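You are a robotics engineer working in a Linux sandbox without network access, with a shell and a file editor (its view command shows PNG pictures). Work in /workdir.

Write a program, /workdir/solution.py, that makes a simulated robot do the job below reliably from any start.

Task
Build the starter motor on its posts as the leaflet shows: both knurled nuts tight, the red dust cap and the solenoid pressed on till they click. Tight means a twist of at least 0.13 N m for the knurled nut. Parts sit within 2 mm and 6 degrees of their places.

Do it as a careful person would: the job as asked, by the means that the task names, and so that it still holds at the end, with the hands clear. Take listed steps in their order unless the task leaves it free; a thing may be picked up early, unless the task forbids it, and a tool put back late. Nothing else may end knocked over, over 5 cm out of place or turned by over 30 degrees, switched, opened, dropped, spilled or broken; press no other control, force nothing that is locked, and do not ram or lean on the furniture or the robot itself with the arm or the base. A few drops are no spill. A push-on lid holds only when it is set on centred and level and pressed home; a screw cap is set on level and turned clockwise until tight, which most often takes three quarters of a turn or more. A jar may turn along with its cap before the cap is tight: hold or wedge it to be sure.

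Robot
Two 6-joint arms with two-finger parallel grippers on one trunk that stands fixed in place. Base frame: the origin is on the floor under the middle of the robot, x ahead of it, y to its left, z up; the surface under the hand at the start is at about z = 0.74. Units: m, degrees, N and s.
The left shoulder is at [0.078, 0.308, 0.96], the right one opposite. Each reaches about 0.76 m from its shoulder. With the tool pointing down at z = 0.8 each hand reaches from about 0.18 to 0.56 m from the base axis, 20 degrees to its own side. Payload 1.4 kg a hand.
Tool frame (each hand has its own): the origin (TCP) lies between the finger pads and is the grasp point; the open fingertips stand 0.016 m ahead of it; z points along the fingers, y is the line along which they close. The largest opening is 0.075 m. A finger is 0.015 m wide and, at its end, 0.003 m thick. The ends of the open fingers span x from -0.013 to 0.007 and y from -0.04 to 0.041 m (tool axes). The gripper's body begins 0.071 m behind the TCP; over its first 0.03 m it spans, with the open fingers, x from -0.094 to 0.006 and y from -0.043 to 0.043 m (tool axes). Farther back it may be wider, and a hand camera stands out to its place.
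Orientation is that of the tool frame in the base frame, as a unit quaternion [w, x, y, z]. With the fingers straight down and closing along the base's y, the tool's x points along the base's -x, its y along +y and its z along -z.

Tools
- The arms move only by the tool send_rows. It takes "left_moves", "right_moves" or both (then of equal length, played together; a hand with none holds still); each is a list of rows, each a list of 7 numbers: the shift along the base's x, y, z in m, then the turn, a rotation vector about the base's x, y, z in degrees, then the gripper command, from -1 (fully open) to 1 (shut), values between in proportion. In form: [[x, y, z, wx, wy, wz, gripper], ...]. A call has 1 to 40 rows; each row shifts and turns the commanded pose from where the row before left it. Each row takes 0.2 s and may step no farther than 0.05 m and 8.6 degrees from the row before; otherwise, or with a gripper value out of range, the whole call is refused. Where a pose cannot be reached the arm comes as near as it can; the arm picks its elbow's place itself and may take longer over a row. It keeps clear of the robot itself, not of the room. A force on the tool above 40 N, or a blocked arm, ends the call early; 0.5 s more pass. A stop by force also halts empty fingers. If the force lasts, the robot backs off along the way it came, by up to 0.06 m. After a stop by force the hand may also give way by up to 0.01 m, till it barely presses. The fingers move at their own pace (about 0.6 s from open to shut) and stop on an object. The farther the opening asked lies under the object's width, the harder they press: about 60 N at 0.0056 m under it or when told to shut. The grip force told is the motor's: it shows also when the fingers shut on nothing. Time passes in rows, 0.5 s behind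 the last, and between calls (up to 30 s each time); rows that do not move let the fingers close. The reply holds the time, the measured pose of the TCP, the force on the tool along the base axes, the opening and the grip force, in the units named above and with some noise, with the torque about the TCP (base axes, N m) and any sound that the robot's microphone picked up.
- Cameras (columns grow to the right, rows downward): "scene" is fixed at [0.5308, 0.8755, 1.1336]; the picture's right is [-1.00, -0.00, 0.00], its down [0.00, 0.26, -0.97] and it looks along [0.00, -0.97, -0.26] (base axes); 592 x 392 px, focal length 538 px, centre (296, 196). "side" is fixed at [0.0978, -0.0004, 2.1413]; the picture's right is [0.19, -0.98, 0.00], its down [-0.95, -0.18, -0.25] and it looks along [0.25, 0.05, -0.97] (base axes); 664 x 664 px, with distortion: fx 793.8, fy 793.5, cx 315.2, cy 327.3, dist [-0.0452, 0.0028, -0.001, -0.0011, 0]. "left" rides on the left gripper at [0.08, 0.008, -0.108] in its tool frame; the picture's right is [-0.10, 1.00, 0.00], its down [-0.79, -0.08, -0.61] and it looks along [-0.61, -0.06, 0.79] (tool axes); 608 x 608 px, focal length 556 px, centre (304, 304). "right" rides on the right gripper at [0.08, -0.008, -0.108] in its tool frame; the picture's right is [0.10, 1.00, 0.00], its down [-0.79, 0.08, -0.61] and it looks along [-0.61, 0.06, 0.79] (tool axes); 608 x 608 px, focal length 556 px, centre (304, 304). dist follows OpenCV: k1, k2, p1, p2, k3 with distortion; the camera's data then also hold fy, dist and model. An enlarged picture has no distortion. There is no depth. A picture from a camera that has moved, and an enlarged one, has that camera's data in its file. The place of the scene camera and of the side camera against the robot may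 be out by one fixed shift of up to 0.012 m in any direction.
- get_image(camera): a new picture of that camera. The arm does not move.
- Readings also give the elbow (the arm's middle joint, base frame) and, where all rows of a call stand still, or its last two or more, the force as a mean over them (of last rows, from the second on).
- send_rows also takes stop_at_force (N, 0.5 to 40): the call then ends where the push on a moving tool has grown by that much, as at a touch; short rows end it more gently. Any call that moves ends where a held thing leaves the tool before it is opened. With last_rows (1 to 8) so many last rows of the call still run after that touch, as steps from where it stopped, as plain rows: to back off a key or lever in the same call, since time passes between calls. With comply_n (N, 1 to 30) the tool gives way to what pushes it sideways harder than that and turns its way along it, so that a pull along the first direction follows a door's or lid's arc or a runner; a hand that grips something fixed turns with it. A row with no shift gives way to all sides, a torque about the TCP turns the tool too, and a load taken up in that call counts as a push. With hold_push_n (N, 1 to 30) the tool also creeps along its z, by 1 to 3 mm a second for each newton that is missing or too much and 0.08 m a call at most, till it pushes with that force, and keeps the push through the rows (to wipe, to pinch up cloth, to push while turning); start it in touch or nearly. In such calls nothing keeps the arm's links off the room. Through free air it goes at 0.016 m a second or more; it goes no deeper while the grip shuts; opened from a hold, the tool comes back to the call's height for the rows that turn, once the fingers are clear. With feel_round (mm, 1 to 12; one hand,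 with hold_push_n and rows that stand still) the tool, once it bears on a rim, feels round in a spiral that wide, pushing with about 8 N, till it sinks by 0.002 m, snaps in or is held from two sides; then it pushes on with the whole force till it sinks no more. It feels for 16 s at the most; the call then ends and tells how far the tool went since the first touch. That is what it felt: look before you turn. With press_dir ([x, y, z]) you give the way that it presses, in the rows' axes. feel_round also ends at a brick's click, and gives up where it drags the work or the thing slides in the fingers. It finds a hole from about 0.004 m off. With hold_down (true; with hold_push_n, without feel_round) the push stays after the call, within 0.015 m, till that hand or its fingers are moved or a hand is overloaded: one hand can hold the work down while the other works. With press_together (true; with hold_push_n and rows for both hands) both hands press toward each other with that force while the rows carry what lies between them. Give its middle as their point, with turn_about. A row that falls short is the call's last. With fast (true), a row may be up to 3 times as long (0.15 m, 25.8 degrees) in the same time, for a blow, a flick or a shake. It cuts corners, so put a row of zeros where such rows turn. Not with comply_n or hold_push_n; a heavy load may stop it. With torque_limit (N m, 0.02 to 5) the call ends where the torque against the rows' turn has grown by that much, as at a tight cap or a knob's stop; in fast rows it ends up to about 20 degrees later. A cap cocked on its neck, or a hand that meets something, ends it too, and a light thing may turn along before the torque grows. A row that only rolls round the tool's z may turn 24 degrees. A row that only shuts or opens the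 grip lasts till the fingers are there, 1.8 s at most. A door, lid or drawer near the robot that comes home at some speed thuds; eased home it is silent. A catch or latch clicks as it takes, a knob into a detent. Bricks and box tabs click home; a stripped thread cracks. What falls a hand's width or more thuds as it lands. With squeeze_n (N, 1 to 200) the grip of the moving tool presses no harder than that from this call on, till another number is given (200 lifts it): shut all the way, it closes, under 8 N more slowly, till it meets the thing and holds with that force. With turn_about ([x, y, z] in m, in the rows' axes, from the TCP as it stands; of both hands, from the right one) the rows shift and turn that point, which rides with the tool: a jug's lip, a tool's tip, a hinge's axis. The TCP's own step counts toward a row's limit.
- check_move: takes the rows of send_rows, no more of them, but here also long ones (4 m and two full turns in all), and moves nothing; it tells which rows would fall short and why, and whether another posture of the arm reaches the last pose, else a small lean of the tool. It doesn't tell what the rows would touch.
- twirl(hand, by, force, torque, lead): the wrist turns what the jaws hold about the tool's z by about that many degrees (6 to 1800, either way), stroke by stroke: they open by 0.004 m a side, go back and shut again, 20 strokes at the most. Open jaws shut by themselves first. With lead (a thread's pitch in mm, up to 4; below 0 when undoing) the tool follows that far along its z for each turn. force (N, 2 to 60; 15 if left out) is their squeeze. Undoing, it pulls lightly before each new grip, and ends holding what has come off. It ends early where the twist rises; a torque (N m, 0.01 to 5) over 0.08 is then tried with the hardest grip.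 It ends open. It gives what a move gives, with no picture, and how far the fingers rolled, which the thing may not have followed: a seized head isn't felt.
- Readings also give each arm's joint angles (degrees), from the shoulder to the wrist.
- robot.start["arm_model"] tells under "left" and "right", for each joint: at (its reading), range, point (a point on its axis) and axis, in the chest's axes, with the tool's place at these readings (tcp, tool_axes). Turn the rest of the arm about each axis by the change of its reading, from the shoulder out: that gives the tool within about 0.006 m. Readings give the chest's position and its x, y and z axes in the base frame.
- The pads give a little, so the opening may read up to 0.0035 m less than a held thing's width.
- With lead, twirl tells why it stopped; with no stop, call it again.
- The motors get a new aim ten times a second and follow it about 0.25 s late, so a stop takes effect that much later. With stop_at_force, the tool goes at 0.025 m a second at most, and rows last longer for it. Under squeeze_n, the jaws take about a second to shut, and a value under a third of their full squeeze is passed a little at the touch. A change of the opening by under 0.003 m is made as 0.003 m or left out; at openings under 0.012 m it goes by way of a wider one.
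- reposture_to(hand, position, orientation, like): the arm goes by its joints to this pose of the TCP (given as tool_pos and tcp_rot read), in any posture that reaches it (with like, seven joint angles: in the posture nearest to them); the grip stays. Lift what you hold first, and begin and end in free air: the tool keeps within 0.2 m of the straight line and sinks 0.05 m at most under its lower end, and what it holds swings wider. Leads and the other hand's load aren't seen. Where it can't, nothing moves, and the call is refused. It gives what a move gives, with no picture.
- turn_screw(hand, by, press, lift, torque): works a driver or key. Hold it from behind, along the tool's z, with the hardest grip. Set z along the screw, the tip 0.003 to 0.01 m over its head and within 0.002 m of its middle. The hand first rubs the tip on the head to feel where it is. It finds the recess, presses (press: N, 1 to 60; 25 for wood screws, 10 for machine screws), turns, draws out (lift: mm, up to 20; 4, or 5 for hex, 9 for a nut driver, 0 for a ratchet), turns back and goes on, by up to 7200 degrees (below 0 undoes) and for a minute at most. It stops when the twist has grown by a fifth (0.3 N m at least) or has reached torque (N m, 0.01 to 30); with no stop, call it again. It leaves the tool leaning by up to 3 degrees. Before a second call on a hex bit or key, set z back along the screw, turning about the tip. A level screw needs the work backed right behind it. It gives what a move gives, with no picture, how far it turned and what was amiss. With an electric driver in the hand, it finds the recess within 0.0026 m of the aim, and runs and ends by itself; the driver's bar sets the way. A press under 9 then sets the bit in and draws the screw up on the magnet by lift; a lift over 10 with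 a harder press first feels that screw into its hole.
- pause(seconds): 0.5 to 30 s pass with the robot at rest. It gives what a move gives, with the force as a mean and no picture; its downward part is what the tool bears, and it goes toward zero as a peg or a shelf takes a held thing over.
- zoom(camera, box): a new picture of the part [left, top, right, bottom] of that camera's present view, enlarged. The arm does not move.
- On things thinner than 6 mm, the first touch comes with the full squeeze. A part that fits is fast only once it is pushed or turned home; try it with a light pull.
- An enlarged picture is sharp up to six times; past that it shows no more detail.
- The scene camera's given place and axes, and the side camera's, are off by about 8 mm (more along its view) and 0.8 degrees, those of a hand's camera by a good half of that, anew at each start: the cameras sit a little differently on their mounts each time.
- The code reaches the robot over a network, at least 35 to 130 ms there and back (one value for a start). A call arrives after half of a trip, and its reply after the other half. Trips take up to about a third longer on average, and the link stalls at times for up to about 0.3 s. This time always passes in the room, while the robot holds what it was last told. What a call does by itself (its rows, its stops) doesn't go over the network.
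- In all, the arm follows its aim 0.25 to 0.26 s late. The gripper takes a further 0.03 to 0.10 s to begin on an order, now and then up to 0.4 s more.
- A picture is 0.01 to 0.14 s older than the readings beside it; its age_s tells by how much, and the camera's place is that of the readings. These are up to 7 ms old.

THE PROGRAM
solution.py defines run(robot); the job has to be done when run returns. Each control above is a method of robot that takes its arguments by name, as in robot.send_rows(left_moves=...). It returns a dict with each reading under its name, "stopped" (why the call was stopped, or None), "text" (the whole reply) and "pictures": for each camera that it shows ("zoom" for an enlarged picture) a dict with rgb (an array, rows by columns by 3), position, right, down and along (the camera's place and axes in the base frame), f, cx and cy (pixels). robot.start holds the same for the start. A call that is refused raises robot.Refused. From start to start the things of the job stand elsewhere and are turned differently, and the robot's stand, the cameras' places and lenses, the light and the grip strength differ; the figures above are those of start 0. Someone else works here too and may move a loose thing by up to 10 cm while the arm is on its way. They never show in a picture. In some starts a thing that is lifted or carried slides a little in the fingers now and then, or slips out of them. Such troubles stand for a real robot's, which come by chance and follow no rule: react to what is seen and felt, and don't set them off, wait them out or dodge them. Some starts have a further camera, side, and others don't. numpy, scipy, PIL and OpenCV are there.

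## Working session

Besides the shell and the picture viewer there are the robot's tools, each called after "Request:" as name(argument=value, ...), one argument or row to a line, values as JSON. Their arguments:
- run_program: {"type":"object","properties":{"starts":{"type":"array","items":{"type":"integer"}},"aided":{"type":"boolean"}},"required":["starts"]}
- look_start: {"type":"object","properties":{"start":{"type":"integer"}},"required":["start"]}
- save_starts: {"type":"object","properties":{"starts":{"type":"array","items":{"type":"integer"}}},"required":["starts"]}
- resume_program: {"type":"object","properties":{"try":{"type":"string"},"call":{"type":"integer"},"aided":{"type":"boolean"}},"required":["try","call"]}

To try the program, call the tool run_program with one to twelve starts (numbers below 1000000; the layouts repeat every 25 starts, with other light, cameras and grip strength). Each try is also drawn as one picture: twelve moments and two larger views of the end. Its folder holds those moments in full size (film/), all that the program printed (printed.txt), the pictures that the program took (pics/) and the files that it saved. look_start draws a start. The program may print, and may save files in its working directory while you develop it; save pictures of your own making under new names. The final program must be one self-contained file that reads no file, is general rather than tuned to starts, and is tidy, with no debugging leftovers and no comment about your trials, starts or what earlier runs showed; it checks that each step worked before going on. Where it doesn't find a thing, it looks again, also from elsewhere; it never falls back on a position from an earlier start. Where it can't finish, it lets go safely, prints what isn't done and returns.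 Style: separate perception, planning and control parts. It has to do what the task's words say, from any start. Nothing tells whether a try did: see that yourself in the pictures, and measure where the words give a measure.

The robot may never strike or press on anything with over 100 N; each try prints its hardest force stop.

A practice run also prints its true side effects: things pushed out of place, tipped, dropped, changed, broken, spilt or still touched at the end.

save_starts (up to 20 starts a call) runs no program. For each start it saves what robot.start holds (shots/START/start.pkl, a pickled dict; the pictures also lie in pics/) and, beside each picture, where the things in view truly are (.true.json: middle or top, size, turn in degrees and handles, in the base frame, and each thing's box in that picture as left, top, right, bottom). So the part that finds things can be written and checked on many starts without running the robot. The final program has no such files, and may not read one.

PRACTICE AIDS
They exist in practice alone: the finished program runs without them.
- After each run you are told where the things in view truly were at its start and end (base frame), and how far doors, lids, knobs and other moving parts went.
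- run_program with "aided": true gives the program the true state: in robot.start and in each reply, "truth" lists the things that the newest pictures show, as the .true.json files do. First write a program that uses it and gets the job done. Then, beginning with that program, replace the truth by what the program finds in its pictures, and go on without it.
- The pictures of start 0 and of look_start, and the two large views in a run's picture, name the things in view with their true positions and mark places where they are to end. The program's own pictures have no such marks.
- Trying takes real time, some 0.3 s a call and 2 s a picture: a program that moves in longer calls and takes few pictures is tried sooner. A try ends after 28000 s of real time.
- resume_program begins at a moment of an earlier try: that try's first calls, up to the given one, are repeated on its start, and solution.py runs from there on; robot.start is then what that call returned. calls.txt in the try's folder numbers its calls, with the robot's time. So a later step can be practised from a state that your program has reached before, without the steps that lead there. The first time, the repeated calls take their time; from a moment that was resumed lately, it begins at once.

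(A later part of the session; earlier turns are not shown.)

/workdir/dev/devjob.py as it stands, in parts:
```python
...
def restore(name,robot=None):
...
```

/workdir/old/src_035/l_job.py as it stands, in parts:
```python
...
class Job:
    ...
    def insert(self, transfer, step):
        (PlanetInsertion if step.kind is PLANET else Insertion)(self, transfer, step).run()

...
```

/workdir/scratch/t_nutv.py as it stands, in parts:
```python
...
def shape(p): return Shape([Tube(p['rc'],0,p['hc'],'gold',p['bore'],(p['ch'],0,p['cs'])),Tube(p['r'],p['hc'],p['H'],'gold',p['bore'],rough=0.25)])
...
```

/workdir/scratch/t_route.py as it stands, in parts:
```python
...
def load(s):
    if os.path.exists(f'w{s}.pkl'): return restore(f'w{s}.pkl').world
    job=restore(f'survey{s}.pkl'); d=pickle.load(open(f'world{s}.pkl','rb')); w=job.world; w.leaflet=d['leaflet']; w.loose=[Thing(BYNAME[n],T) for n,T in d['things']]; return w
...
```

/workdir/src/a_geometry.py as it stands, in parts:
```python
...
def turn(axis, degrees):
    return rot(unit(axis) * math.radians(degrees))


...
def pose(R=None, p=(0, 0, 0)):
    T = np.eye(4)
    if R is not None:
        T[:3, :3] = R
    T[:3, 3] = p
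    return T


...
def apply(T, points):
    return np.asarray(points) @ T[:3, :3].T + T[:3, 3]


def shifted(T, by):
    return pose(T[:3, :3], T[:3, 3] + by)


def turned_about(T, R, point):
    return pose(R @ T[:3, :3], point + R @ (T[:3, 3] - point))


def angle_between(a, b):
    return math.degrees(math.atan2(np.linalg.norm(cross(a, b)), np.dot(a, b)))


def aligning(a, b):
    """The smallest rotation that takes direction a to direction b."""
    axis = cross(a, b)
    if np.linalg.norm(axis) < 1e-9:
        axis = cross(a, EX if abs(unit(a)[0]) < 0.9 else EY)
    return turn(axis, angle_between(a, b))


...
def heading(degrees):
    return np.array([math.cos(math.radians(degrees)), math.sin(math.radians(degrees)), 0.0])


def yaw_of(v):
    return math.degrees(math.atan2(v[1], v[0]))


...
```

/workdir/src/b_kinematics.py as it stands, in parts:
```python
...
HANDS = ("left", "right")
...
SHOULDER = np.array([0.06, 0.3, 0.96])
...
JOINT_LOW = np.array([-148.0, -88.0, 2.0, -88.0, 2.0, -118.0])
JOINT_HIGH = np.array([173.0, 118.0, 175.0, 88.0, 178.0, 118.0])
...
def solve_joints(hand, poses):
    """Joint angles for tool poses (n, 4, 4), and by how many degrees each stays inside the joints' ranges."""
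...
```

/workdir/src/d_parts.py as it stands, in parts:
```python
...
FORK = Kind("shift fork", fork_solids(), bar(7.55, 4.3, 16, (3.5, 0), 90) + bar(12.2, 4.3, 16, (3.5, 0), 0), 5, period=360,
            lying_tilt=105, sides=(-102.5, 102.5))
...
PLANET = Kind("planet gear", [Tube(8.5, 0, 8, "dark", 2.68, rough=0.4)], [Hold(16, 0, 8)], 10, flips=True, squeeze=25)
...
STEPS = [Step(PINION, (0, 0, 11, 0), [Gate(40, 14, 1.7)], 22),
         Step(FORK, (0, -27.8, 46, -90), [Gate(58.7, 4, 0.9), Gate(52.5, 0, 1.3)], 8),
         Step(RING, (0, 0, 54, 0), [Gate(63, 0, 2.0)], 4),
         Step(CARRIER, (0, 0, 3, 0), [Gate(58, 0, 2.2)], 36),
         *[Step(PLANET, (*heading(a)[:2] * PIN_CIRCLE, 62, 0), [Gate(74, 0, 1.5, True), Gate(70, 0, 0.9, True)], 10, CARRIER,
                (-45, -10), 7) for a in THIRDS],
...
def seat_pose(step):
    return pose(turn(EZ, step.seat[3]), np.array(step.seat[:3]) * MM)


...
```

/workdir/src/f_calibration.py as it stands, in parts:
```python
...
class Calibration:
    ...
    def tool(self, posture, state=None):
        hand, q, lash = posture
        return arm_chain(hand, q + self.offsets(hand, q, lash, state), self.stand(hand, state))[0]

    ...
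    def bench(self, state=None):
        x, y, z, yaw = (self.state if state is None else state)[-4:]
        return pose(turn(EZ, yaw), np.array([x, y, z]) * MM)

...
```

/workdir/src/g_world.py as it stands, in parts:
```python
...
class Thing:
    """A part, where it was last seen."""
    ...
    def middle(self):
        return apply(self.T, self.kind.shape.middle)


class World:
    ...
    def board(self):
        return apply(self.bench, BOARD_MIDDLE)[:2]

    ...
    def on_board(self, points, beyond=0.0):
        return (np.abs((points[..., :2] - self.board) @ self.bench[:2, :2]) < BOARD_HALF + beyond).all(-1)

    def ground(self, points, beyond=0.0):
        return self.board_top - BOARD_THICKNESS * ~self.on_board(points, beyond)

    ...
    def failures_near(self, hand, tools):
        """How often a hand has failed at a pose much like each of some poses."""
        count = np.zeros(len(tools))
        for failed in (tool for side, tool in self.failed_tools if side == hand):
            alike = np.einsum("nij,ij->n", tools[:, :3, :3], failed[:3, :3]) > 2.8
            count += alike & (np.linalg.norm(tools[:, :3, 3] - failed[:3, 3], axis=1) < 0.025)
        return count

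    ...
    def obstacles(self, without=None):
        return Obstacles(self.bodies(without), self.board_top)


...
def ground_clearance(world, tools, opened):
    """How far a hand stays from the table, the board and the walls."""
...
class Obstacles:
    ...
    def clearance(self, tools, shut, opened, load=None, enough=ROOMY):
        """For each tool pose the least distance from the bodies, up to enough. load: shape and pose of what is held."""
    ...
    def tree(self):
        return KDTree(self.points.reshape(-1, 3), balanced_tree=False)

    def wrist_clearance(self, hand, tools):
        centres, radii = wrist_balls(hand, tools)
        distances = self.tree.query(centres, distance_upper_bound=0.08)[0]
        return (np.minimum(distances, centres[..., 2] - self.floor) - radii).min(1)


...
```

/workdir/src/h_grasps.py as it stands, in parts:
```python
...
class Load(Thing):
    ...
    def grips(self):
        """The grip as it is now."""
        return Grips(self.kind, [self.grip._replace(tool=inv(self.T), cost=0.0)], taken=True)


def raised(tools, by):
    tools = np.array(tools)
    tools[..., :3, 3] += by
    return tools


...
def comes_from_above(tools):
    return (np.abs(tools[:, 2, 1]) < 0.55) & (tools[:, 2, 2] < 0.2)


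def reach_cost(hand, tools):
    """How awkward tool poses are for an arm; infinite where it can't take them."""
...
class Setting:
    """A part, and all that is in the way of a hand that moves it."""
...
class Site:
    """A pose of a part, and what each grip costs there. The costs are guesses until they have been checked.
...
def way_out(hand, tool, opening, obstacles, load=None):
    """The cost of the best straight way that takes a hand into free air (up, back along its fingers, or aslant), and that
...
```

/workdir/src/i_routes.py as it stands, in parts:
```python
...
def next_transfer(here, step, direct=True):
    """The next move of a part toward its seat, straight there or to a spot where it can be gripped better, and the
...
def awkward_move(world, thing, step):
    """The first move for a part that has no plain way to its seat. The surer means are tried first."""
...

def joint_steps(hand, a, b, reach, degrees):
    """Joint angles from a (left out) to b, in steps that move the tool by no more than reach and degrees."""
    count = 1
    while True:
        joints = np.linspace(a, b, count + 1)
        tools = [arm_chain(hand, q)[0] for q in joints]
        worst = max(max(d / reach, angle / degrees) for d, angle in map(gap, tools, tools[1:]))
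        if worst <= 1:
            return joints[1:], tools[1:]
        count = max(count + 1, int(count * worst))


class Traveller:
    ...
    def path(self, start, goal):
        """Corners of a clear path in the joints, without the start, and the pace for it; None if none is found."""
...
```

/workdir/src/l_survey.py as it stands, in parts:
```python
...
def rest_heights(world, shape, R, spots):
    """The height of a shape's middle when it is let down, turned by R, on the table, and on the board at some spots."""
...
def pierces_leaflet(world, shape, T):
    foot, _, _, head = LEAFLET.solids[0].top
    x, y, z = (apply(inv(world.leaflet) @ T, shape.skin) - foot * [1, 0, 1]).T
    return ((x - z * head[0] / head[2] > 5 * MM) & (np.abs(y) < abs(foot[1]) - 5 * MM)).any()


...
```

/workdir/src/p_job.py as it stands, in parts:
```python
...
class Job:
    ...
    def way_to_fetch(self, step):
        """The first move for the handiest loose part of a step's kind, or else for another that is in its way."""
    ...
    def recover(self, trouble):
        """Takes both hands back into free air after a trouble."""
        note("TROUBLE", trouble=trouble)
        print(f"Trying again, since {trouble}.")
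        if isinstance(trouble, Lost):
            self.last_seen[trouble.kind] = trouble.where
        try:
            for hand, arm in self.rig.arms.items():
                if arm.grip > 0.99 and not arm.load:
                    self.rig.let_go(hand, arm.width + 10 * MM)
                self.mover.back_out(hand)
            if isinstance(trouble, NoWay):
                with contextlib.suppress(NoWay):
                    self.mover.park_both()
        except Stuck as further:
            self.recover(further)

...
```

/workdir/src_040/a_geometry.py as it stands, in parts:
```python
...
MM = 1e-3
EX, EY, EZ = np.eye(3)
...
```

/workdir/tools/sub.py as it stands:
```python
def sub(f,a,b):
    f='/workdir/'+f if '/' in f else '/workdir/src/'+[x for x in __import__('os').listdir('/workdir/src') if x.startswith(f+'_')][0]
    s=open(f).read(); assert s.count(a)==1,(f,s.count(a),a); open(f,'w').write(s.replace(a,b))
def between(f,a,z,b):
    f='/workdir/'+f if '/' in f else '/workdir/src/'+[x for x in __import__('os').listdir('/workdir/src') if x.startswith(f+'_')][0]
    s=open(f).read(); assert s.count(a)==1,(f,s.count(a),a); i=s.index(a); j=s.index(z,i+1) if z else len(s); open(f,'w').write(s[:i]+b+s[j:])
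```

View /workdir/runs/050_start89/film.png

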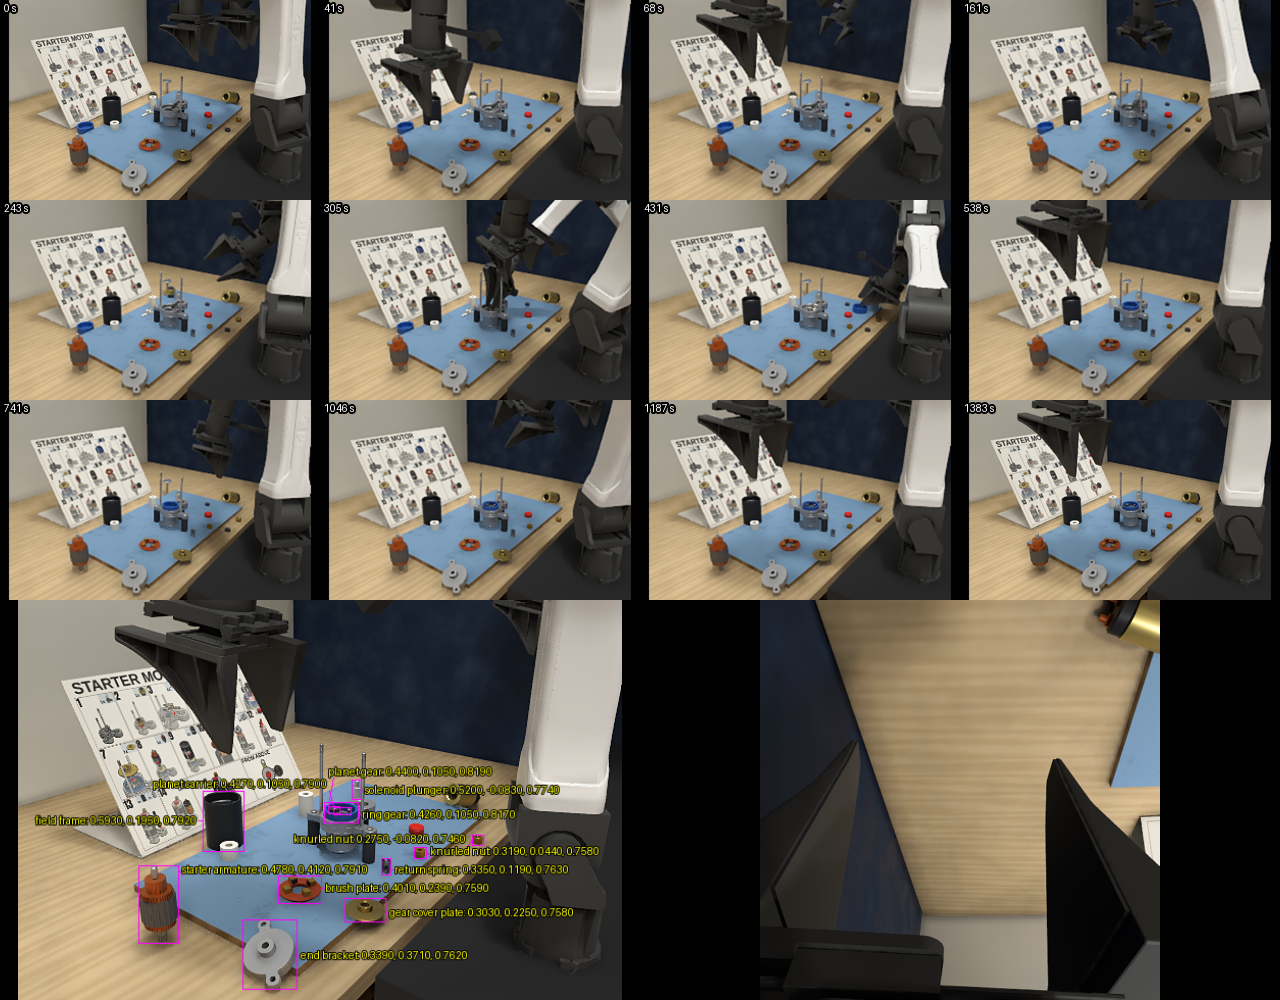

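```bash
cd /workdir && cat scratch/t_89.py scratch/t_89b.py; ls runs | grep "05[13]"; cat runs/051*/printed.txt | head -20; cat scratch/t_f50.py
```

```text
from replay import *
job=restore('/workdir/runs/051_start89/find060.pkl'); w=job.world
print(job.sight.balances)
V=clean_views('050_start89',job,{n:('right' if n>56 else None) for n in range(1,76)})
print([(n,v.posture.hand) for n,v in V.items()])
print('left',balance_of([V[n] for n in (3,6,8)]),'right',balance_of([V[n] for n in (12,15,17)]))
truth=restore('/workdir/runs/051_start89/s0.pkl').world
job=restore('/workdir/runs/051_start89/find060.pkl')
for t in truth.loose:
    if t.kind in (CARRIER,PLANET):
        print(t.kind.name,(t.middle/MM).round())
        for n,v in V.items():
            if v.shows(v.project(t.middle),20):
                occ=truth.bodies(without=t); fit=fit_pose(t.kind.shape,t.T,[v],stiffness((4,4,1),(6,6,15)),occ,2.5)
                u=(v.project(t.middle+EZ*t.kind.height*.4+EX*.005)/SHRINK).astype(int); c=(tints(v)-v.balance)[u[1],u[0]]
                print('  ',n,v.posture.hand,'score %.2f n %d paint %.2f'%(fit.score,fit.count,painted(t.kind,fit,[v],occ)),c)
from replay import *
for new in (0,1):
    job=restore('/workdir/runs/051_start89/find060.pkl'); w=job.world; devnote.HOOK[0]=lambda *a,**k:None
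    V=clean_views('050_start89',job,{n:None for n in range(1,56)})
    bal=balance_of([V[n] for n in (12,15,17)],w.bench) if new else np.float32([.05,.1,4.67])
    for v in V.values():
        if v.posture.hand=='right': v.balance=bal
    k,h=find_things(w,job.saved['kinds'],list(V.values()),job.saved['area'],1)
    print(bal,'missing',[x.name for x in k],', '.join('%s %.2f %s'%(t.kind.name.split()[-1],t.score,(t.middle[:2]/MM).round().astype(int)) for t in w.loose))
051_start89
from t_route import *
def prep(f):
    job=restore('/workdir/runs/'+f); V=job.saved['views']
    for v in V: v.hands=gripper_bodies(job.calibration.tool(v.posture),FULL_OPENING)
    devnote.HOOK[0]=lambda tag,**k: tag=='candidate' and print('  ',k['kind'],k['credit'],k['at'].round(),k['fit'].scores,k['fit'].T[:3,2])
    return job,job.world,V
if __name__=='__main__':
    job,w,V=prep('049_start71/find082.pkl')
    d=displaced_things(w,V); w.loose=[t for t in w.loose if t not in d]
    print(find_things(w,[PINION]+[t.kind for t in d],V,job.saved['area']),[(t.kind.name,t.middle/MM,t.score) for t in w.loose[-2:]])
    job,w,V=prep('049_start50/find075.pkl'); area=job.saved['area']
    masks=[open_map(v,[b for b in w.bodies() if b[0] is not LEAFLET]) for v in V]
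    ev=Evidence(PINION,V,masks,area,w.board_top-BOARD_THICKNESS)
    ways=next(likely_places(w,PINION,ev,3))
    for R,m,me in ways[:30:2]: print(R[:,2],(m[me.argmax()]/MM).round(),me.max().round(2),len(m))
    near=best_views(PINION.shape,way_poses(PINION.shape,*ways[0][:2])[0],V,masks)
    for T in likeliest_ways(PINION.shape,ways,near,w.bodies())[1]:
        f=fit_pose(PINION.shape,T,near,stiffness((4,4,1),(6,6,15)),w.bodies(),2.5,most=200); print(T[:3,2],f.T[:3,2],apply(f.T,PINION.shape.middle)/MM,f.scores,support(PINION,f,near,w.bodies()))
        for pivot in (20.95,24.25):
            f2=fit_pose(PINION.shape,f.T@pose(turn(EX,180),EZ*2*pivot*MM),near,stiffness((4,4,1),(6,6,15)),w.bodies(),1.5); print('     flipped',pivot,f2.scores,support(PINION,f2,near,w.bodies()),apply(f2.T,PINION.shape.middle)/MM)
```

```bash
cd /workdir && ls runs/*/s0.pkl | sed 's#runs/##; s#/s0.pkl##' | tr '\n' ' '; cat > scratch/t_mc.py <<'E'
"""displaces a part at random, and tells whether the planner has a first move: t_mc.py SEED COUNT"""
from t_route import *
import glob
def worlds():
    by={}
    for f in sorted(glob.glob('/workdir/runs/0[45]*/s0.pkl')): by[int(f.split('start')[1].split('/')[0])%25]=f
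    return by
def case(f,k,seed,reach=0.1):
    rng=np.random.default_rng(seed); job=restore(f); devnote.HOOK[0]=lambda *a,**k:None; w=job.world
    for s in STEPS[:k]:
        w.built.append(Thing(s.kind,seat_pose(s))); t=next((t for t in w.loose if t.kind is s.kind),None)
        if t: w.loose.remove(t)
    step=STEPS[k]; th=next((t for t in w.loose if t.kind is step.kind),None)
    if th is None: return None
    T0=th.T; others=w.obstacles(without=th); kind=th.kind
    for _ in range(200):
        d=heading(rng.uniform(0,360))*rng.uniform(0.03,reach)
        tilt=min((0,kind.lying_tilt,180),key=lambda t:abs(t-angle_between(T0[:3,2],EZ)))
        if not kind.stands and tilt==0: tilt=kind.lying_tilt
        T=shifted(T0,d); T=turned_about(T,aligning(T[:3,2],turn(EZ,yaw_of(T[:3,2]))@turn(EY,tilt)[:,2]),apply(T,kind.shape.middle)); m=apply(T,kind.shape.middle)
        a,b=rest_heights(w,kind.shape,T[:3,:3],m[None,:2]); b=b[0]
        if b>a+2*MM and not w.on_board(m,0): continue
        T=shifted(T,EZ*(max(a,b)-m[2]))
        if m[0]<w.board[0]-0.15-0.05 or m[0]>w.board[0]+0.2: continue
        if others.tree.query(apply(T,kind.shape.skin))[0].min()<5*MM: continue
        th.T=T; th.score=0.8; return job,w,step,th
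if __name__=='__main__':
    W=list(worlds().values()); s0=int(sys.argv[1])
    for seed in range(s0,s0+int(sys.argv[2])):
        rng=np.random.default_rng(seed); f=W[rng.integers(len(W))]; k=int(rng.choice([0,1,2,3,6,7,8,9,10,11,12,14,15,16,17]))
        c=case(f,k,seed)
        if not c: continue
        job,w,step,th=c; t0=time.time()
        tr=next_transfer(Site(Setting(w,th),th.T),step)[0]; how='plain'
        if not tr: tr=awkward_move(w,th,step); how='AWK' if tr else 'NONE'
        print(seed,f.split('/')[3],k,th.kind.name,(th.middle/MM).round(),((th.middle[:2]-w.board)/MM).round(),how,tr and round(tr.cost,1),'%.0fs'%(time.time()-t0),flush=True)
E
cd scratch && (OMP_NUM_THREADS=1 timeout 240 python3 t_mc.py 0 200 > mc0.txt 2>&1 & OMP_NUM_THREADS=1 timeout 240 python3 t_mc.py 1000 200 > mc1.txt 2>&1; wait); cat mc0.txt mc1.txt | wc -l; grep -v plain mc0.txt mc1.txt
```

```text
016_start12 018_start12 019_start12 020_start12 021_start12 022_start12 023_start12 034_start37 034_start62 034_start87 040_start11 040_start12 040_start16 040_start17 040_start18 040_start19 040_start20 040_start21 040_start23 040_start8 041_start112 041_start31 041_start33 041_start36 041_start38 041_start39 041_start41 041_start42 041_start43 041_start44 041_start47 041_start48 043_start25 043_start26 043_start27 043_start28 043_start29 043_start30 043_start32 043_start34 043_start35 043_start40 043_start45 043_start46 045_start56 045_start58 045_start61 045_start63 045_start64 045_start66 045_start67 045_start68 045_start69 045_start72 045_start73 045_start74 049_start50 049_start52 049_start59 049_start65 049_start70 049_start71 049_start76 049_start78 049_start79 049_start81 049_start84 049_start86 051_start89 054_start1 054_start4 054_start6 054_start9 054_start94 054_start99 256
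mc0.txt:55 054_start99 15 solenoid plunger [702. -70. 750.] [190.  -4.] AWK 3.2 4s
mc1.txt:1013 045_start67 14 knurled nut [232. 171. 747.] [-167.   84.] AWK 4.6 7s
mc1.txt:1093 054_start9 14 knurled nut [610.  18. 746.] [161. -19.] AWK 6.7 4s
```

```bash
cd /workdir/scratch && cat > t_89c.py <<'E'
from t_route import *
def world89(dx):
    job=restore('/workdir/runs/051_start89/s0.pkl'); devnote.HOOK[0]=lambda *a,**k:None; w=job.world
    th=min((t for t in w.loose if t.kind is PLANET),key=lambda t:t.middle[0])
    for s in STEPS[:6]:
        w.built.append(Thing(s.kind,seat_pose(s))); w.loose.remove(next(t for t in w.loose if t.kind is s.kind and t is not th))
    th.T=shifted(th.T,EX*dx*MM); return job,w,STEPS[6],th
if __name__=='__main__':
  for dx in (0,1,2,3,4):
    job,w,step,th=world89(dx); t0=time.time()
    tr=next_transfer(Site(Setting(w,th),th.T),step)[0]; how='plain'
    if not tr: tr=awkward_move(w,th,step); how='AWK' if tr else 'NONE'
    print(dx,(th.middle/MM).round(),(((th.middle[:2]-w.board)@w.bench[:2,:2])/MM).round(1),how,tr and (round(tr.cost,1),tr.source.thing.kind.name,tr.source.tight),'%.0fs'%(time.time()-t0),flush=True)
E
python3 t_89c.py
```

```text
0 [277.   5. 743.] [-176.7  -83.8] plain (np.float64(3.6), 'planet gear', np.False_) 0s
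1 [278.   5. 743.] [-175.7  -83.8] plain (np.float64(3.6), 'planet gear', np.False_) 0s
2 [279.   5. 743.] [-174.7  -83.8] plain (np.float64(2.5), 'planet gear', np.False_) 3s
3 [280.   5. 743.] [-173.7  -83.8] plain (np.float64(2.5), 'planet gear', np.False_) 2s
4 [281.   5. 743.] [-172.7  -83.8] plain (np.float64(2.5), 'planet gear', np.False_) 2s
```

```bash
cd /workdir/scratch && python3 - <<'E'
from t_route import *
job=restore('/workdir/runs/051_start89/s0.pkl'); w=job.world
for t in w.loose: print(t.kind.name,(t.middle/MM).round(),(((t.middle[:2]-w.board)@w.bench[:2,:2])/MM).round(1),round(angle_between(t.T[:3,2],EZ)))
E
grep -v "candidate\|still there\|housing\|board hand" /workdir/runs/051_start89/notes.txt | cut -c1-160 | tail -5
```

```text
field frame [597. 195. 791.] [142.8 105.7] 0
dust cap [366. -32. 757.] [ -88.2 -120.9] 0
armature [481. 412. 790.] [ 27.1 322.8] 0
ring gear [634. 275. 749.] [180.2 186. ] 0
brush plate [403. 239. 758.] [-50.7 149.4] 0
solenoid [ 362. -214.  765.] [ -92.5 -302.9] 107
pinion drive [590.  -9. 772.] [136.1 -97.8] 0
gear cover plate [305. 225. 758.] [-149.2  136.3] 0
end bracket [341. 371. 761.] [-112.8  281.7] 23
solenoid plunger [522. -84. 774.] [  68.2 -172.8] 0
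shift fork [539.  78. 759.] [ 85.  -10.9] 0
planet carrier [ 625. -150.  773.] [ 170.5 -239.1] 0
knurled nut [321.  44. 757.] [-132.9  -45.4] 0
planet gear [640. -74. 743.] [ 185.5 -162.7] 0
planet gear [ 414. -116.  755.] [ -39.6 -204.8] 0
return spring [338. 118. 761.] [-116.3   29.2] 0
planet gear [277.   5. 743.] [-176.7  -83.8] 0
knurled nut [277. -82. 745.] [-177.6 -171.5] 180
230 632.6 caught? foot [-0.13  0.55 69.27] tilt 0.7247590417142791 last 68.0832752610051
231 636.0 after score [0.84 0.57] n [207  64] moved [0.01 0.1  0.26 0.38 0.06 8.95] anchors [0.75 0.7 ] paint 0.88
232 654.3 planets score [0.71 0.56] n [224 246] moved [ 0.15  0.13  0.14  0.04 -0.07  0.75]
STEP s7 call 397 t 654 real 866 in calls 743 cpu 122 MB 368
STEP end call 397 t 654 real 866 in calls 743 cpu 122 MB 368
```

```bash
cd /workdir && cp -r src src_053 && python3 - <<'E'
import sys; sys.path.insert(0,'tools')
from sub import *
sub('i','''def joint_steps(hand, a, b, reach, degrees):''','''# A stroke of a shut hand that bears on top of a part: the hand's pose a little over the part, its shift, and its
# straight ways into free air from either end.
Drag = namedtuple("Drag", "hand thing tool stroke ways")
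DRAG_SLACK = 3 * MM


def free_strokes(setting, table):
    """Shifts along which a part slides without meeting anything or leaving the table. The short and handy come first."""
    world, thing, tree = setting.world, setting.thing, setting.others.tree
    points = apply(thing.T, thing.kind.shape.skin)

    def awkwardness(stroke):
        x, y, _ = thing.middle + stroke
        return np.linalg.norm(stroke) + 0.5 * abs(math.hypot(x - SHOULDER[0], abs(y) - SHOULDER[1]) - 0.35)

    for stroke in sorted((heading(a) * length for length in (0.03, 0.06, 0.1) for a in range(0, 360, 20)), key=awkwardness):
        passed = points + np.linspace(0.2, 1, 9)[:, None, None] * stroke
        on_table = (table[0] + 0.02 < passed[-1, :, :2]).all() and (passed[-1, :, :2] < table[1]).all()
        if on_table and (passed[..., 2] + 4 * MM > world.ground(passed)).all():
            if tree.query(passed)[0].min() >= min(tree.query(points)[0].min(), 6 * MM):
                yield stroke


def drag_along(setting, tools, stroke):
    """The cheapest drag with one of some tool poses, if a hand has room for one all along a stroke."""
    world, others, options = setting.world, setting.others, []
    paths = np.stack([raised(tools, share * stroke - EZ * DRAG_SLACK) for share in np.linspace(0, 1, 6)], 1)
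    for hand in HANDS:
        costs = np.maximum(reach_cost(hand, paths[:, 0]), reach_cost(hand, paths[:, -1])) + 2 * world.failures_near(hand, tools)
        options += [(costs[k], hand, k) for k in np.flatnonzero(np.isfinite(costs))]
    for _, hand, k in sorted(options):
        if (ground_clearance(world, paths[k], 0).min() > 3 * MM and others.wrist_clearance(hand, paths[k]).min() > 3 * MM
                and others.clearance(paths[k], 0, 0, enough=4 * MM).min() > 3 * MM):
            ways = [way_out(hand, raised(tools[k], share * stroke), 0, [others])[1] for share in (0, 1)]
            if all(way is not None for way in ways):
                return Drag(hand, setting.thing, tools[k], stroke, ways)
    return None


def best_drag(world, thing, step, table, count=8000):
    """A drag that takes a part to where it has a plain way to its seat, if there is one."""
    setting, skin = Setting(world, thing), apply(thing.T, thing.kind.shape.skin)
    top = skin[np.argmax(skin[:, 2] - 0.3 * np.linalg.norm((skin - thing.middle)[:, :2], axis=1))]
    tools = np.array([pose(R, top + EZ * DRAG_SLACK - R @ [-np.clip(20 * R[2, 0], -5, 5), 0, 16] * MM)
                      for R in Rotation.random(count, np.random.default_rng(0)).as_matrix()])
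    tools = tools[comes_from_above(tools)]
    for stroke in free_strokes(setting, table):
        drag = drag_along(setting, tools, stroke)
        if drag and next_transfer(Site(setting, shifted(thing.T, 0.8 * stroke)), step)[0]:
            return drag
    return None


def joint_steps(hand, a, b, reach, degrees):''')
E
cat > scratch/t_drag.py <<'E'
from t_89c import *
def tryit(job,w,step,th,label):
    t0=time.time(); tr=next_transfer(Site(Setting(w,th),th.T),step)[0]; how='plain'
    if not tr: tr=awkward_move(w,th,step); how='AWK' if tr else 'NONE'
    t1=time.time(); d=best_drag(w,th,step,job.scout.table)
    print(label,(th.middle/MM).round(),(((th.middle[:2]-w.board)@w.bench[:2,:2])/MM).round(1),how,'%.0fs'%(t1-t0),'drag',d and (d.hand,(d.stroke/MM).round(),d.tool[:3,2].round(2),d.tool[:3,0].round(2)),'%.0fs'%(time.time()-t1),flush=True)
if __name__=='__main__':
    for dx in (10,14,18): tryit(*world89(dx),dx)
    job=restore('/workdir/runs/054_start99/crash.pkl'); devnote.HOOK[0]=lambda *a,**k:None; w=job.world; print(job.scout.table,w.leaflet[:3,3],[(t.middle/MM,angle_between(t.T[:3,2],EZ)) for t in w.doubted])
    th=w.doubted[-1]; w.loose.append(th); tryit(job,w,STEPS[1],th,'99')
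E
cd scratch && python3 t_drag.py
```

```text
10 [287.   5. 743.] [-166.7  -83.8] plain 1s drag ('left', array([-15., -26.,   0.]), array([ 0.15, -0.23, -0.96]), array([-0.36,  0.89, -0.27])) 0s
14 [291.   5. 743.] [-162.7  -83.8] plain 1s drag ('right', array([-5., 30.,  0.]), array([ 0.23,  0.12, -0.97]), array([-0.3 , -0.93, -0.19])) 2s
18 [295.   5. 743.] [-158.7  -83.8] plain 1s drag ('right', array([-5., 30.,  0.]), array([-0.02,  0.58, -0.82]), array([ 0.92, -0.31, -0.24])) 1s
[[ 0.29 -0.56]
 [ 0.81  0.42]] [ 0.78 -0.08  0.74] [(array([673.19,  57.17, 756.05]), 30.86237028774914), (array([799.4 , 158.67, 748.35]), 105.00000000000001), (array([729.81,  55.32, 746.86]), 1.4244670026147037e-17), (array([730.47,  56.18, 746.86]), 7.006623041862029e-17), (array([728.34,  53.93, 746.86]), 9.505677783972318e-17), (array([729.69,  53.13, 746.86]), 8.667813582157999e-18), (array([729.85,  54.43, 746.86]), 5.427799017495441e-17)]
99 [730.  54. 747.] [217.4 121.3] NONE 70s drag None 1s
```

```bash
cd /workdir/scratch && cat > t_drag2.py <<'E'
from t_drag import *
job=restore('/workdir/runs/054_start99/crash.pkl'); devnote.HOOK[0]=lambda *a,**k:None; w=job.world
thing=w.doubted[-1]; w.loose.append(thing); world=w
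setting, skin = Setting(world, thing), apply(thing.T, thing.kind.shape.skin)
top = skin[np.argmax(skin[:, 2] - 0.3 * np.linalg.norm((skin - thing.middle)[:, :2], axis=1))]
tools = np.array([pose(R, top + EZ * DRAG_SLACK - R @ [-np.clip(20 * R[2, 0], -5, 5), 0, 16] * MM) for R in Rotation.random(80000, np.random.default_rng(0)).as_matrix()])
tools = tools[comes_from_above(tools)]
print(top,len(tools),[(s/MM).round() for s in free_strokes(setting,job.scout.table)])
for h in HANDS:
    T=tools[np.isfinite(reach_cost(h,tools))]; print(h,len(T))
    if len(T):
        g=ground_clearance(w,T,0); wr=setting.others.wrist_clearance(h,T); c=setting.others.clearance(T,0,0,enough=4*MM)
        print((g>3*MM).sum(),(wr>3*MM).sum(),(c>3*MM).sum(),((g>3*MM)&(wr>3*MM)&(c>3*MM)).sum())
        for t in T[(g>3*MM)&(wr>3*MM)&(c>3*MM)][:10]: print(t[:3,2],t[:3,0],solve_joints(h,t)[0])
for t in w.loose: print(t.kind.name,(t.middle/MM).round())
print(JOINT_LOW,JOINT_HIGH)
E
python3 t_drag2.py
```

```text
[0.73 0.05 0.75] 24990 [array([-28.,  10.,   0.]), array([-23.,  19.,   0.]), array([-30.,   0.,   0.]), array([-15.,  26.,   0.]), array([-28., -10.,   0.]), array([-5., 30.,  0.]), array([-23., -19.,   0.]), array([-15., -26.,   0.]), array([-46.,  39.,   0.]), array([ -5., -30.,   0.]), array([-30.,  52.,   0.]), array([  5., -30.,   0.]), array([-10.,  59.,   0.]), array([-46., -39.,   0.]), array([-30., -52.,   0.]), array([-10., -59.,   0.]), array([ 10., -59.,   0.]), array([-17.,  98.,   0.]), array([-50., -87.,   0.]), array([-17., -98.,   0.]), array([ 17., -98.,   0.])]
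left 1032
10 667 54 0
right 391
0 0 142 0
field frame [656. 150. 791.]
dust cap [ 334. -113.  745.]
armature [530. 251. 790.]
ring gear [372. 171. 761.]
brush plate [513.  37. 758.]
gear cover plate [ 389. -213.  757.]
end bracket [508. 162. 763.]
planet carrier [326.  -2. 772.]
solenoid plunger [ 693. -115.  750.]
knurled nut [ 433. -304.  757.]
return spring [ 419. -356.  749.]
knurled nut [ 710. -215.  745.]
planet gear [320. -69. 743.]
planet gear [389. -51. 755.]
planet gear [ 356. -326.  747.]
solenoid [ 652. -196.  772.]
shift fork [730.  54. 747.]
[-148.  -88.    2.  -88.    2. -118.] [173. 118. 175.  88. 178. 118.]
```

```bash
cd /workdir/scratch && sed -i 's/tools = tools\[comes_from_above(tools)\]/tools = tools[tools[:, 2, 2] < -0.3]/' t_drag2.py && python3 t_drag2.py | sed -n 2,26p | cut -c1-150
```

```text
left 1177
341 1156 51 2
[ 0.89 -0.06 -0.44] [-0.17  0.87 -0.47] [[ 27.89  88.5   33.14  -2.3  110.92 -47.05]]
[ 0.9  -0.04 -0.42] [-0.16  0.88 -0.44] [[ 28.45  89.64  32.28  -3.56 113.06 -49.12]]
right 247
29 0 115 0
field frame [656. 150. 791.]
dust cap [ 334. -113.  745.]
armature [530. 251. 790.]
ring gear [372. 171. 761.]
brush plate [513.  37. 758.]
gear cover plate [ 389. -213.  757.]
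end bracket [508. 162. 763.]
planet carrier [326.  -2. 772.]
solenoid plunger [ 693. -115.  750.]
knurled nut [ 433. -304.  757.]
return spring [ 419. -356.  749.]
knurled nut [ 710. -215.  745.]
planet gear [320. -69. 743.]
planet gear [389. -51. 755.]
planet gear [ 356. -326.  747.]
solenoid [ 652. -196.  772.]
shift fork [730.  54. 747.]
[-148.  -88.    2.  -88.    2. -118.] [173. 118. 175.  88. 178. 118.]
```

```bash
cd /workdir && python3 - <<'E'
import sys; sys.path.insert(0,'tools')
from sub import *
sub('i','''    tools = tools[comes_from_above(tools)]
    for stroke''','''    tools = tools[tools[:, 2, 2] < -0.3]
    for stroke''')
E
cd scratch && cat > t_drag3.py <<'E'
from t_drag import *
from t_mc import worlds
if sys.argv[1]=='list':
    for k,f in sorted(worlds().items()):
        w=restore(f).world; print(k,f.split('/')[3],(w.board/MM).round(),(w.leaflet[:2,3]/MM).round(),max((round(t.middle[0]/MM),t.kind.name) for t in w.loose))
else:
    job=restore('/workdir/runs/054_start99/crash.pkl'); devnote.HOOK[0]=lambda *a,**k:None; w=job.world
    th=w.doubted[-1]; w.loose=[th]; tryit(job,w,STEPS[1],th,'99')
E
python3 t_drag3.py list & python3 t_drag3.py x; wait
```

```text
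0 049_start50 [503.  -4.] [766.  55.] (717, 'field frame')
1 054_start1 [442. -11.] [720.  24.] (628, 'knurled nut')
2 049_start52 [459.  36.] [716.  22.] (648, 'solenoid plunger')
3 049_start78 [457. 136.] [707. 160.] (658, 'solenoid plunger')
4 054_start4 [439.  40.] [692. -13.] (630, 'pinion drive')
5 043_start30 [459. -13.] [720.   7.] (640, 'armature')
6 054_start6 [454.  95.] [702.  85.] (656, 'solenoid plunger')
7 043_start32 [407.  -9.] [667.  16.] (585, 'solenoid plunger')
8 045_start58 [446.  37.] [713.  46.] (636, 'knurled nut')
9 054_start9 [450.  37.] [722.  67.] (663, 'knurled nut')
10 043_start35 [493.  41.] [771.  72.] (669, 'planet gear')
11 049_start86 [453. -60.] [672. -75.] (627, 'dust cap')
12 041_start112 [450.  42.] [698.  30.] (649, 'planet gear')
13 045_start63 [448.  91.] [709. 142.] (647, 'planet carrier')
14 051_start89 [454.  89.] [677. 102.] (640, 'planet gear')
15 049_start65 [507.  93.] [780.  72.] (712, 'field frame')
16 045_start66 [401.  93.] [651. 142.] (601, 'planet gear')
17 045_start67 [399.  87.] [627.  45.] (590, 'planet gear')
18 045_start68 [404.  -3.] [673. -32.] (629, 'knurled nut')
19 054_start94 [442.  41.] [705.   8.] (634, 'planet carrier')
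20 049_start70 [390.  35.] [609.  25.] (569, 'planet gear')
21 049_start71 [393. -59.] [622. -74.] (578, 'planet carrier')
22 045_start72 [449.  88.] [697.  97.] (654, 'field frame')
23 045_start73 [345.  43.] [579.  58.] (527, 'gear cover plate')
24 054_start99 [512. -66.] [785. -75.] (710, 'knurled nut')
99 [730.  54. 747.] [217.4 121.3] NONE 11s drag ('left', array([-46.,  39.,   0.]), array([ 0.64, -0.58, -0.51]), array([ 0.26,  0.78, -0.56])) 19s
```

```bash
cd /workdir/scratch && cat > t_drag4.py <<'E'
from t_drag import *
from t_mc import worlds,case
W=worlds(); s0=int(sys.argv[1])
for seed in range(s0,s0+3000):
    rng=np.random.default_rng(seed); f=W[rng.choice([0,10,15,24])]; k=int(rng.choice([0,1,2,3,6,7,8,9,10,11,12,14,15,16,17]))
    c=case(f,k,seed,far=0.26)
    if not c or c[3].middle[0]<0.70 or pierces_leaflet(c[1],c[3].kind.shape,c[3].T): continue
    tryit(*c,'%d %s %s'%(seed,f.split('/')[3],c[3].kind.name))
E
sed -i 's/def case(f,k,seed,reach=0.1):/def case(f,k,seed,reach=0.1,far=0.2):/; s/m\[0\]>w.board\[0\]+0.2:/m[0]>w.board[0]+far:/' t_mc.py
(OMP_NUM_THREADS=1 timeout 200 python3 t_drag4.py 0 > mc0.txt 2>&1 & OMP_NUM_THREADS=1 timeout 200 python3 t_drag4.py 10000 > mc1.txt 2>&1; wait); cat mc0.txt mc1.txt | cut -c1-150
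```

```text
3 054_start99 shift fork [711.  81. 747.] [198.2 148.1] AWK 34s drag None 6s
4 049_start65 solenoid [704. -83. 760.] [ 196.  -176.9] plain 3s drag ('right', array([ -5., -30.,   0.]), array([ 0.8 ,  0.34, -0.49]), array([-0.45,
11 049_start50 shift fork [ 722. -158.  747.] [ 218.  -155.8] plain 4s drag ('right', array([-28., -10.,   0.]), array([ 0.8 ,  0.13, -0.59]), array([
13 054_start99 solenoid plunger [ 752. -183.  750.] [ 240.4 -115.6] plain 2s drag ('right', array([-30.,   0.,   0.]), array([ 0.75,  0.19, -0.63]), a
30 049_start50 planet carrier [ 704. -210.  752.] [ 199.2 -207.5] plain 1s drag ('right', array([-23., -19.,   0.]), array([ 0.8 ,  0.13, -0.59]), arr
38 049_start50 field frame [704. 139. 769.] [201.9 142.1] plain 4s drag ('left', array([-5., 30.,  0.]), array([ 0.78, -0.28, -0.56]), array([-0.46,  
41 049_start65 solenoid [722. -84. 760.] [ 214.7 -177.7] plain 4s drag ('right', array([-23., -19.,   0.]), array([ 0.81,  0.33, -0.48]), array([-0.31
44 049_start65 shift fork [726. 358. 747.] [219.6 263.7] plain 2s drag ('left', array([-30.,   0.,   0.]), array([ 0.78,  0.13, -0.62]), array([-0.36,
50 054_start99 knurled nut [ 731. -301.  745.] [ 219.8 -234.5] plain 0s drag ('right', array([-30.,   0.,   0.]), array([ 0.77, -0.11, -0.63]), array(
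55 054_start99 solenoid plunger [ 737. -194.  750.] [ 226.1 -127.2] plain 2s drag ('right', array([-28.,  10.,   0.]), array([ 0.77, -0.11, -0.63]), a
64 049_start65 solenoid [704. -83. 760.] [ 196.9 -177. ] plain 3s drag ('right', array([ -5., -30.,   0.]), array([ 0.8 ,  0.34, -0.49]), array([-0.45
72 054_start99 solenoid plunger [ 709. -141.  750.] [196.9 -74.2] plain 3s drag ('right', array([-23.,  19.,   0.]), array([ 0.75,  0.19, -0.63]), arr
75 049_start65 planet carrier [ 704. -148.  752.] [ 196.2 -241.6] plain 5s drag ('right', array([-28., -10.,   0.]), array([ 0.82,  0.18, -0.54]), arr
80 054_start99 knurled nut [ 707. -247.  745.] [ 196.3 -179.8] plain 0s drag ('right', array([-28., -10.,   0.]), array([ 0.75,  0.19, -0.63]), array(
82 049_start65 solenoid [732. -61. 760.] [ 224.3 -155.3] plain 4s drag ('right', array([-28., -10.,   0.]), array([ 0.79,  0.48, -0.38]), array([ 0.14
88 049_start65 planet carrier [ 716. -111.  752.] [ 208.5 -205. ] plain 6s drag ('right', array([-28., -10.,   0.]), array([ 0.8 ,  0.34, -0.49]), arr
93 054_start99 solenoid [ 720. -203.  760.] [ 208.5 -135.8] plain 3s drag ('right', array([-30.,   0.,   0.]), array([ 0.8 ,  0.13, -0.59]), array([-0
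94 049_start50 planet carrier [ 704. -185.  752.] [ 199.6 -182.3] plain 3s drag ('right', array([-23., -19.,   0.]), array([ 0.8 ,  0.13, -0.59]), arr
100 054_start99 solenoid plunger [ 729. -177.  750.] [ 217.6 -109.9] plain 2s drag ('right', array([-23., -19.,   0.]), array([ 0.71,  0.  , -0.7 ]), 
113 043_start35 shift fork [ 703. -161.  747.] [ 210.8 -200.1] plain 0s drag ('right', array([-28., -10.,   0.]), array([ 0.8 ,  0.13, -0.59]), array(
122 054_start99 solenoid plunger [ 712. -153.  750.] [200.2 -85.9] plain 3s drag ('right', array([-23.,  19.,   0.]), array([ 0.72,  0.13, -0.68]), ar
124 054_start99 knurled nut [ 729. -298.  745.] [ 217.8 -231.5] plain 0s drag ('right', array([-30.,   0.,   0.]), array([ 0.77, -0.11, -0.63]), array
133 049_start65 solenoid [707. -70. 760.] [ 199.5 -164.1] plain 3s drag ('right', array([ -5., -30.,   0.]), array([ 0.81,  0.33, -0.48]), array([-0.3
134 054_start99 solenoid [ 716. -209.  760.] [ 204.8 -142.5] plain 3s drag ('right', array([-30.,   0.,   0.]), array([ 0.8 ,  0.13, -0.59]), array([-
146 054_start99 solenoid plunger [ 710. -169.  750.] [ 198.7 -102. ] plain 3s drag ('right', array([  5., -30.,   0.]), array([ 0.72,  0.13, -0.68]), 
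149 043_start35 shift fork [ 709. -154.  747.] [ 216.1 -193.7] plain 0s drag ('right', array([-28., -10.,   0.]), array([ 0.8 ,  0.13, -0.59]), array(
152 049_start65 planet carrier [ 704. -140.  752.] [ 196.4 -234. ] plain 5s drag ('right', array([-28., -10.,   0.]), array([ 0.82,  0.18, -0.54]), ar
153 049_start65 solenoid [704. -87. 760.] [ 196.9 -180.9] plain 3s drag ('right', array([ -5., -30.,   0.]), array([ 0.8 ,  0.34, -0.49]), array([-0.4
10000 049_start50 field frame [720. 167. 769.] [218.8 169.7] plain 5s drag ('left', array([-23.,  19.,   0.]), array([ 0.89, -0.19, -0.41]), array([-0
10010 049_start65 shift fork [715. 347. 747.] [208.2 253.7] plain 2s drag ('left', array([-30.,   0.,   0.]), array([ 0.73,  0.14, -0.67]), array([-0.
10012 049_start65 shift fork [729. 348. 747.] [222.  254.2] plain 2s drag ('left', array([-30.,   0.,   0.]), array([ 0.77,  0.14, -0.63]), array([-0.
10016 049_start65 shift fork [736. 361. 747.] [229.1 267.4] plain 2s drag ('left', array([-30.,   0.,   0.]), array([ 0.78,  0.13, -0.62]), array([-0.
10033 054_start99 shift fork [730. 110. 747.] [217.4 177.3] AWK 23s drag None 1s
10036 049_start65 shift fork [748. 356. 747.] [240.9 262.2] plain 5s drag ('left', array([-30.,   0.,   0.]), array([ 0.78,  0.21, -0.58]), array([ 0.
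10037 049_start50 field frame [728. 184. 769.] [226.5 186.4] plain 1s drag ('left', array([-30.,   0.,   0.]), array([ 0.89, -0.19, -0.41]), array([-0
10046 049_start65 field frame [732. 105. 769.] [224.7  10.7] plain 3s drag ('left', array([-28.,  10.,   0.]), array([ 0.85, -0.37, -0.37]), array([-0
10063 049_start50 planet carrier [ 705. -232.  752.] [ 200.2 -229.8] plain 1s drag ('right', array([-23., -19.,   0.]), array([ 0.85,  0.05, -0.52]), 
10068 054_start99 solenoid plunger [ 723. -167.  750.] [ 211.6 -100.4] plain 3s drag ('right', array([-15., -26.,   0.]), array([ 0.71,  0.  , -0.7 ])
10079 049_start65 planet carrier [ 715. -111.  752.] [ 207.7 -205.1] plain 5s drag ('right', array([-28., -10.,   0.]), array([ 0.8 ,  0.34, -0.49]), 
10080 049_start50 planet carrier [ 704. -215.  752.] [ 199.1 -212.3] plain 0s drag ('right', array([-23., -19.,   0.]), array([ 0.8 ,  0.13, -0.59]), 
10087 049_start50 planet carrier [ 714. -219.  752.] [ 209.6 -216.1] plain 2s drag ('right', array([-30.,   0.,   0.]), array([ 0.85,  0.05, -0.52]), 
10101 054_start99 shift fork [704.  92. 747.] [191.4 158.7] AWK 33s drag None 2s
10103 049_start65 field frame [720.  37. 769.] [212.9 -56.4] plain 4s drag ('left', array([-15.,  26.,   0.]), array([ 0.71, -0.59, -0.38]), array([-0
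10124 049_start65 planet carrier [ 713. -123.  752.] [ 205.7 -217.3] plain 6s drag ('right', array([-28., -10.,   0.]), array([ 0.8 ,  0.34, -0.49]), 
10125 049_start65 solenoid [ 706. -123.  760.] [ 198.1 -216.8] plain 3s drag ('right', array([ -5., -30.,   0.]), array([ 0.82,  0.18, -0.54]), array(
10133 054_start99 solenoid plunger [ 731. -195.  750.] [ 219.2 -128.3] plain 2s drag ('right', array([-23.,  19.,   0.]), array([ 0.77, -0.11, -0.63])
```

```bash
cd /workdir && cp src_053/i_routes.py src/i_routes.py && for d in runs/*_start24 runs/*_start49 runs/*_start74 runs/*_start99; do echo "$d: $(grep -o 'shift fork [0-9.]* \[[^]]*\] t[0-9]*' $d/notes.txt 2>/dev/null| head -3 | tr '\n' ';') $(grep -h 'fork' $d/printed.txt | head -3 | sed 's/Trying again, since//' | tr '\n' ';') $(tail -1 $d/printed.txt | cut -c1-50)"; done; grep -A14 "kind shift fork hand" runs/045_start74/notes.txt | cut -c1-170 | head -50; ls shots | tr '\n' ' '
```

```text
runs/*_start24:   
runs/046_start49:   the grip has missed the shift fork.; the shift fork is not where it was.; the shift fork is not where it was.; The starter motor is built.
runs/045_start74: shift fork 0.78 [669  58 756] t31;shift fork 0.80 [671  57 756] t30;shift fork 0.80 [670  59 756] t30;  
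runs/052_start99:   the grip has missed the shift fork.; the shift fork is not where it was.; the shift fork can't be found.; Stopped, since the shift fork could not be put in 
runs/054_start99: shift fork 0.72 [671  57 756] t31;shift fork 0.93 [799 159 748] t105;shift fork 0.63 [730  55 747] t0;  the grip has missed the shift fork.; the shift fork is not where it was.; the shift fork can't be gripped where it seems to lie.; Trying again, since the shift fork can't be grippe
0 1 10 11 12 13 14 15 16 17 18 19 2 20 21 22 23 24 3 4 5 6 7 8 9 94 99 grep: runs/*_start24/printed.txt: No such file or directory
tail: cannot open 'runs/*_start24/printed.txt' for reading: No such file or directory
```

```bash
cd /workdir/scratch && cat > t_fk.py <<'E'
from t_route import *
job=restore('/workdir/runs/054_start99/s1.pkl'); devnote.HOOK[0]=lambda *a,**k:None; w=job.world
th=next(t for t in w.loose if t.kind is FORK)
if __name__=='__main__':
    print(th.T, w.board_top, ((th.middle[:2]-w.board)@w.bench[:2,:2])/MM)
    t0=time.time(); tr=job.way_to_fetch(STEPS[1]); print(time.time()-t0)
    g=tr.source.grips.listed[tr.source.grips.group[tr.take.index]]
    print(tr.source.thing.kind.name,tr.source.tight,tr.take,g._replace(tool=None)); T=g.tool; print('tool in part',T[:3,:3],'tip',apply(T,EZ*16*MM)/MM); T=tr.source.tools(tr.take.index); print('tool',T[:3,:3],apply(T,EZ*16*MM)/MM,solve_joints(tr.hand,T))
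    d=restore('/workdir/runs/054_start99/n/076.pkl'); print(d.saved['shapes'][0][0])
E
python3 t_fk.py; python3 - <<'E'
import json,glob
for f in glob.glob('/workdir/shots/99/pics/*.true.json'):
    d=json.load(open(f))
    for t in (d if isinstance(d,list) else d.get('things',[])):
        if 'fork' in t.get('name',''): print(f,t)
E
ls /workdir/runs/054_start99/pics | grep png | tr '\n' ' '
```

```text
[[ 0.44  0.74  0.51  0.67]
 [-0.86  0.51 -0.01  0.06]
 [-0.27 -0.43  0.86  0.75]
 [ 0.    0.    0.    1.  ]] 0.7508594311925715 [158.32 124.11]
18.83670163154602
shift fork False Access(cost=np.float64(1.5048501283644526), index=np.int64(2), lift=np.float64(0.0), opening=np.float64(0.04597035224833366), way=array([-0.  , -0.01,  0.03]), carry=array([-0.  , -0.01,  0.03])) Grip(tool=None, cost=np.float64(2.1076190476190475), width=0.027970352248333656, contact=np.float64(0.014050000000000002), tilt=np.float64(76.35357970942277), shallow=np.False_, slack=0.020420352248333655)
tool in part [[-0.38 -0.73  0.57]
 [ 0.11  0.57  0.81]
 [-0.92  0.37 -0.14]] tip [ 6.11  3.51 17.26]
tool [[-0.55  0.3   0.78]
 [ 0.39  0.92 -0.07]
 [-0.73  0.27 -0.63]] [680.79  53.93 760.68] (array([[ 26.21,  73.44,  50.68,   7.33, 105.95,  -6.07]]), array([26.55]))
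[[ 0.42  0.75  0.51  0.67]
 [-0.87  0.49 -0.01  0.06]
 [-0.26 -0.44  0.86  0.75]
 [ 0.    0.    0.    1.  ]]
/workdir/shots/99/pics/000_side.true.json {'name': 'shift fork', 'centre': [0.66, 0.065, 0.757], 'size': [0.063, 0.03, 0.016], 'yaw': -63.0, 'tilt': 31, 'foot_top_z': [0.735, 0.778], 'box': [140, 337, 167, 368]}
/workdir/shots/99/pics/000_scene.true.json {'name': 'shift fork', 'centre': [0.66, 0.065, 0.757], 'size': [0.063, 0.03, 0.016], 'yaw': -63.0, 'tilt': 31, 'foot_top_z': [0.735, 0.778]}
/workdir/shots/99/pics/000_right.true.json {'name': 'shift fork', 'centre': [0.66, 0.065, 0.757], 'size': [0.063, 0.03, 0.016], 'yaw': -63.0, 'tilt': 31, 'foot_top_z': [0.735, 0.778]}
/workdir/shots/99/pics/000_left.true.json {'name': 'shift fork', 'centre': [0.66, 0.065, 0.757], 'size': [0.063, 0.03, 0.016], 'yaw': -63.0, 'tilt': 31, 'foot_top_z': [0.735, 0.778]}
000_left.png 000_right.png 000_scene.png 000_side.png 004_left.png 007_left.png 009_left.png 013_right.png 016_right.png 018_right.png 021_right.png 023_right.png 026_right.png 028_right.png 031_right.png 035_left.png 037_left.png 040_left.png 042_left.png 046_right.png 049_right.png 051_right.png 054_right.png 057_right.png 059_right.png 061_right.png 064_zoom.png 066_zoom.png 070_zoom.png 084_right.png 085_zoom.png 087_right.png 088_zoom.png 093_right.png 094_zoom.png 099_left.png 108_left.png 115_right.png 116_zoom.png 118_right.png 120_right.png 122_right.png 126_right.png 127_zoom.png 131_left.png 134_left.png 136_left.png 138_zoom.png 140_zoom.png 144_right.png 145_zoom.png 147_right.png 150_left.png 152_left.png 156_right.png 157_zoom.png 159_right.png 162_left.png 164_left.png 167_zoom.png 169_zoom.png 173_right.png 174_zoom.png 176_right.png 178_right.png 181_left.png 185_right.png 186_zoom.png 188_right.png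 191_left.png 193_left.png 195_zoom.png 197_zoom.png 
```

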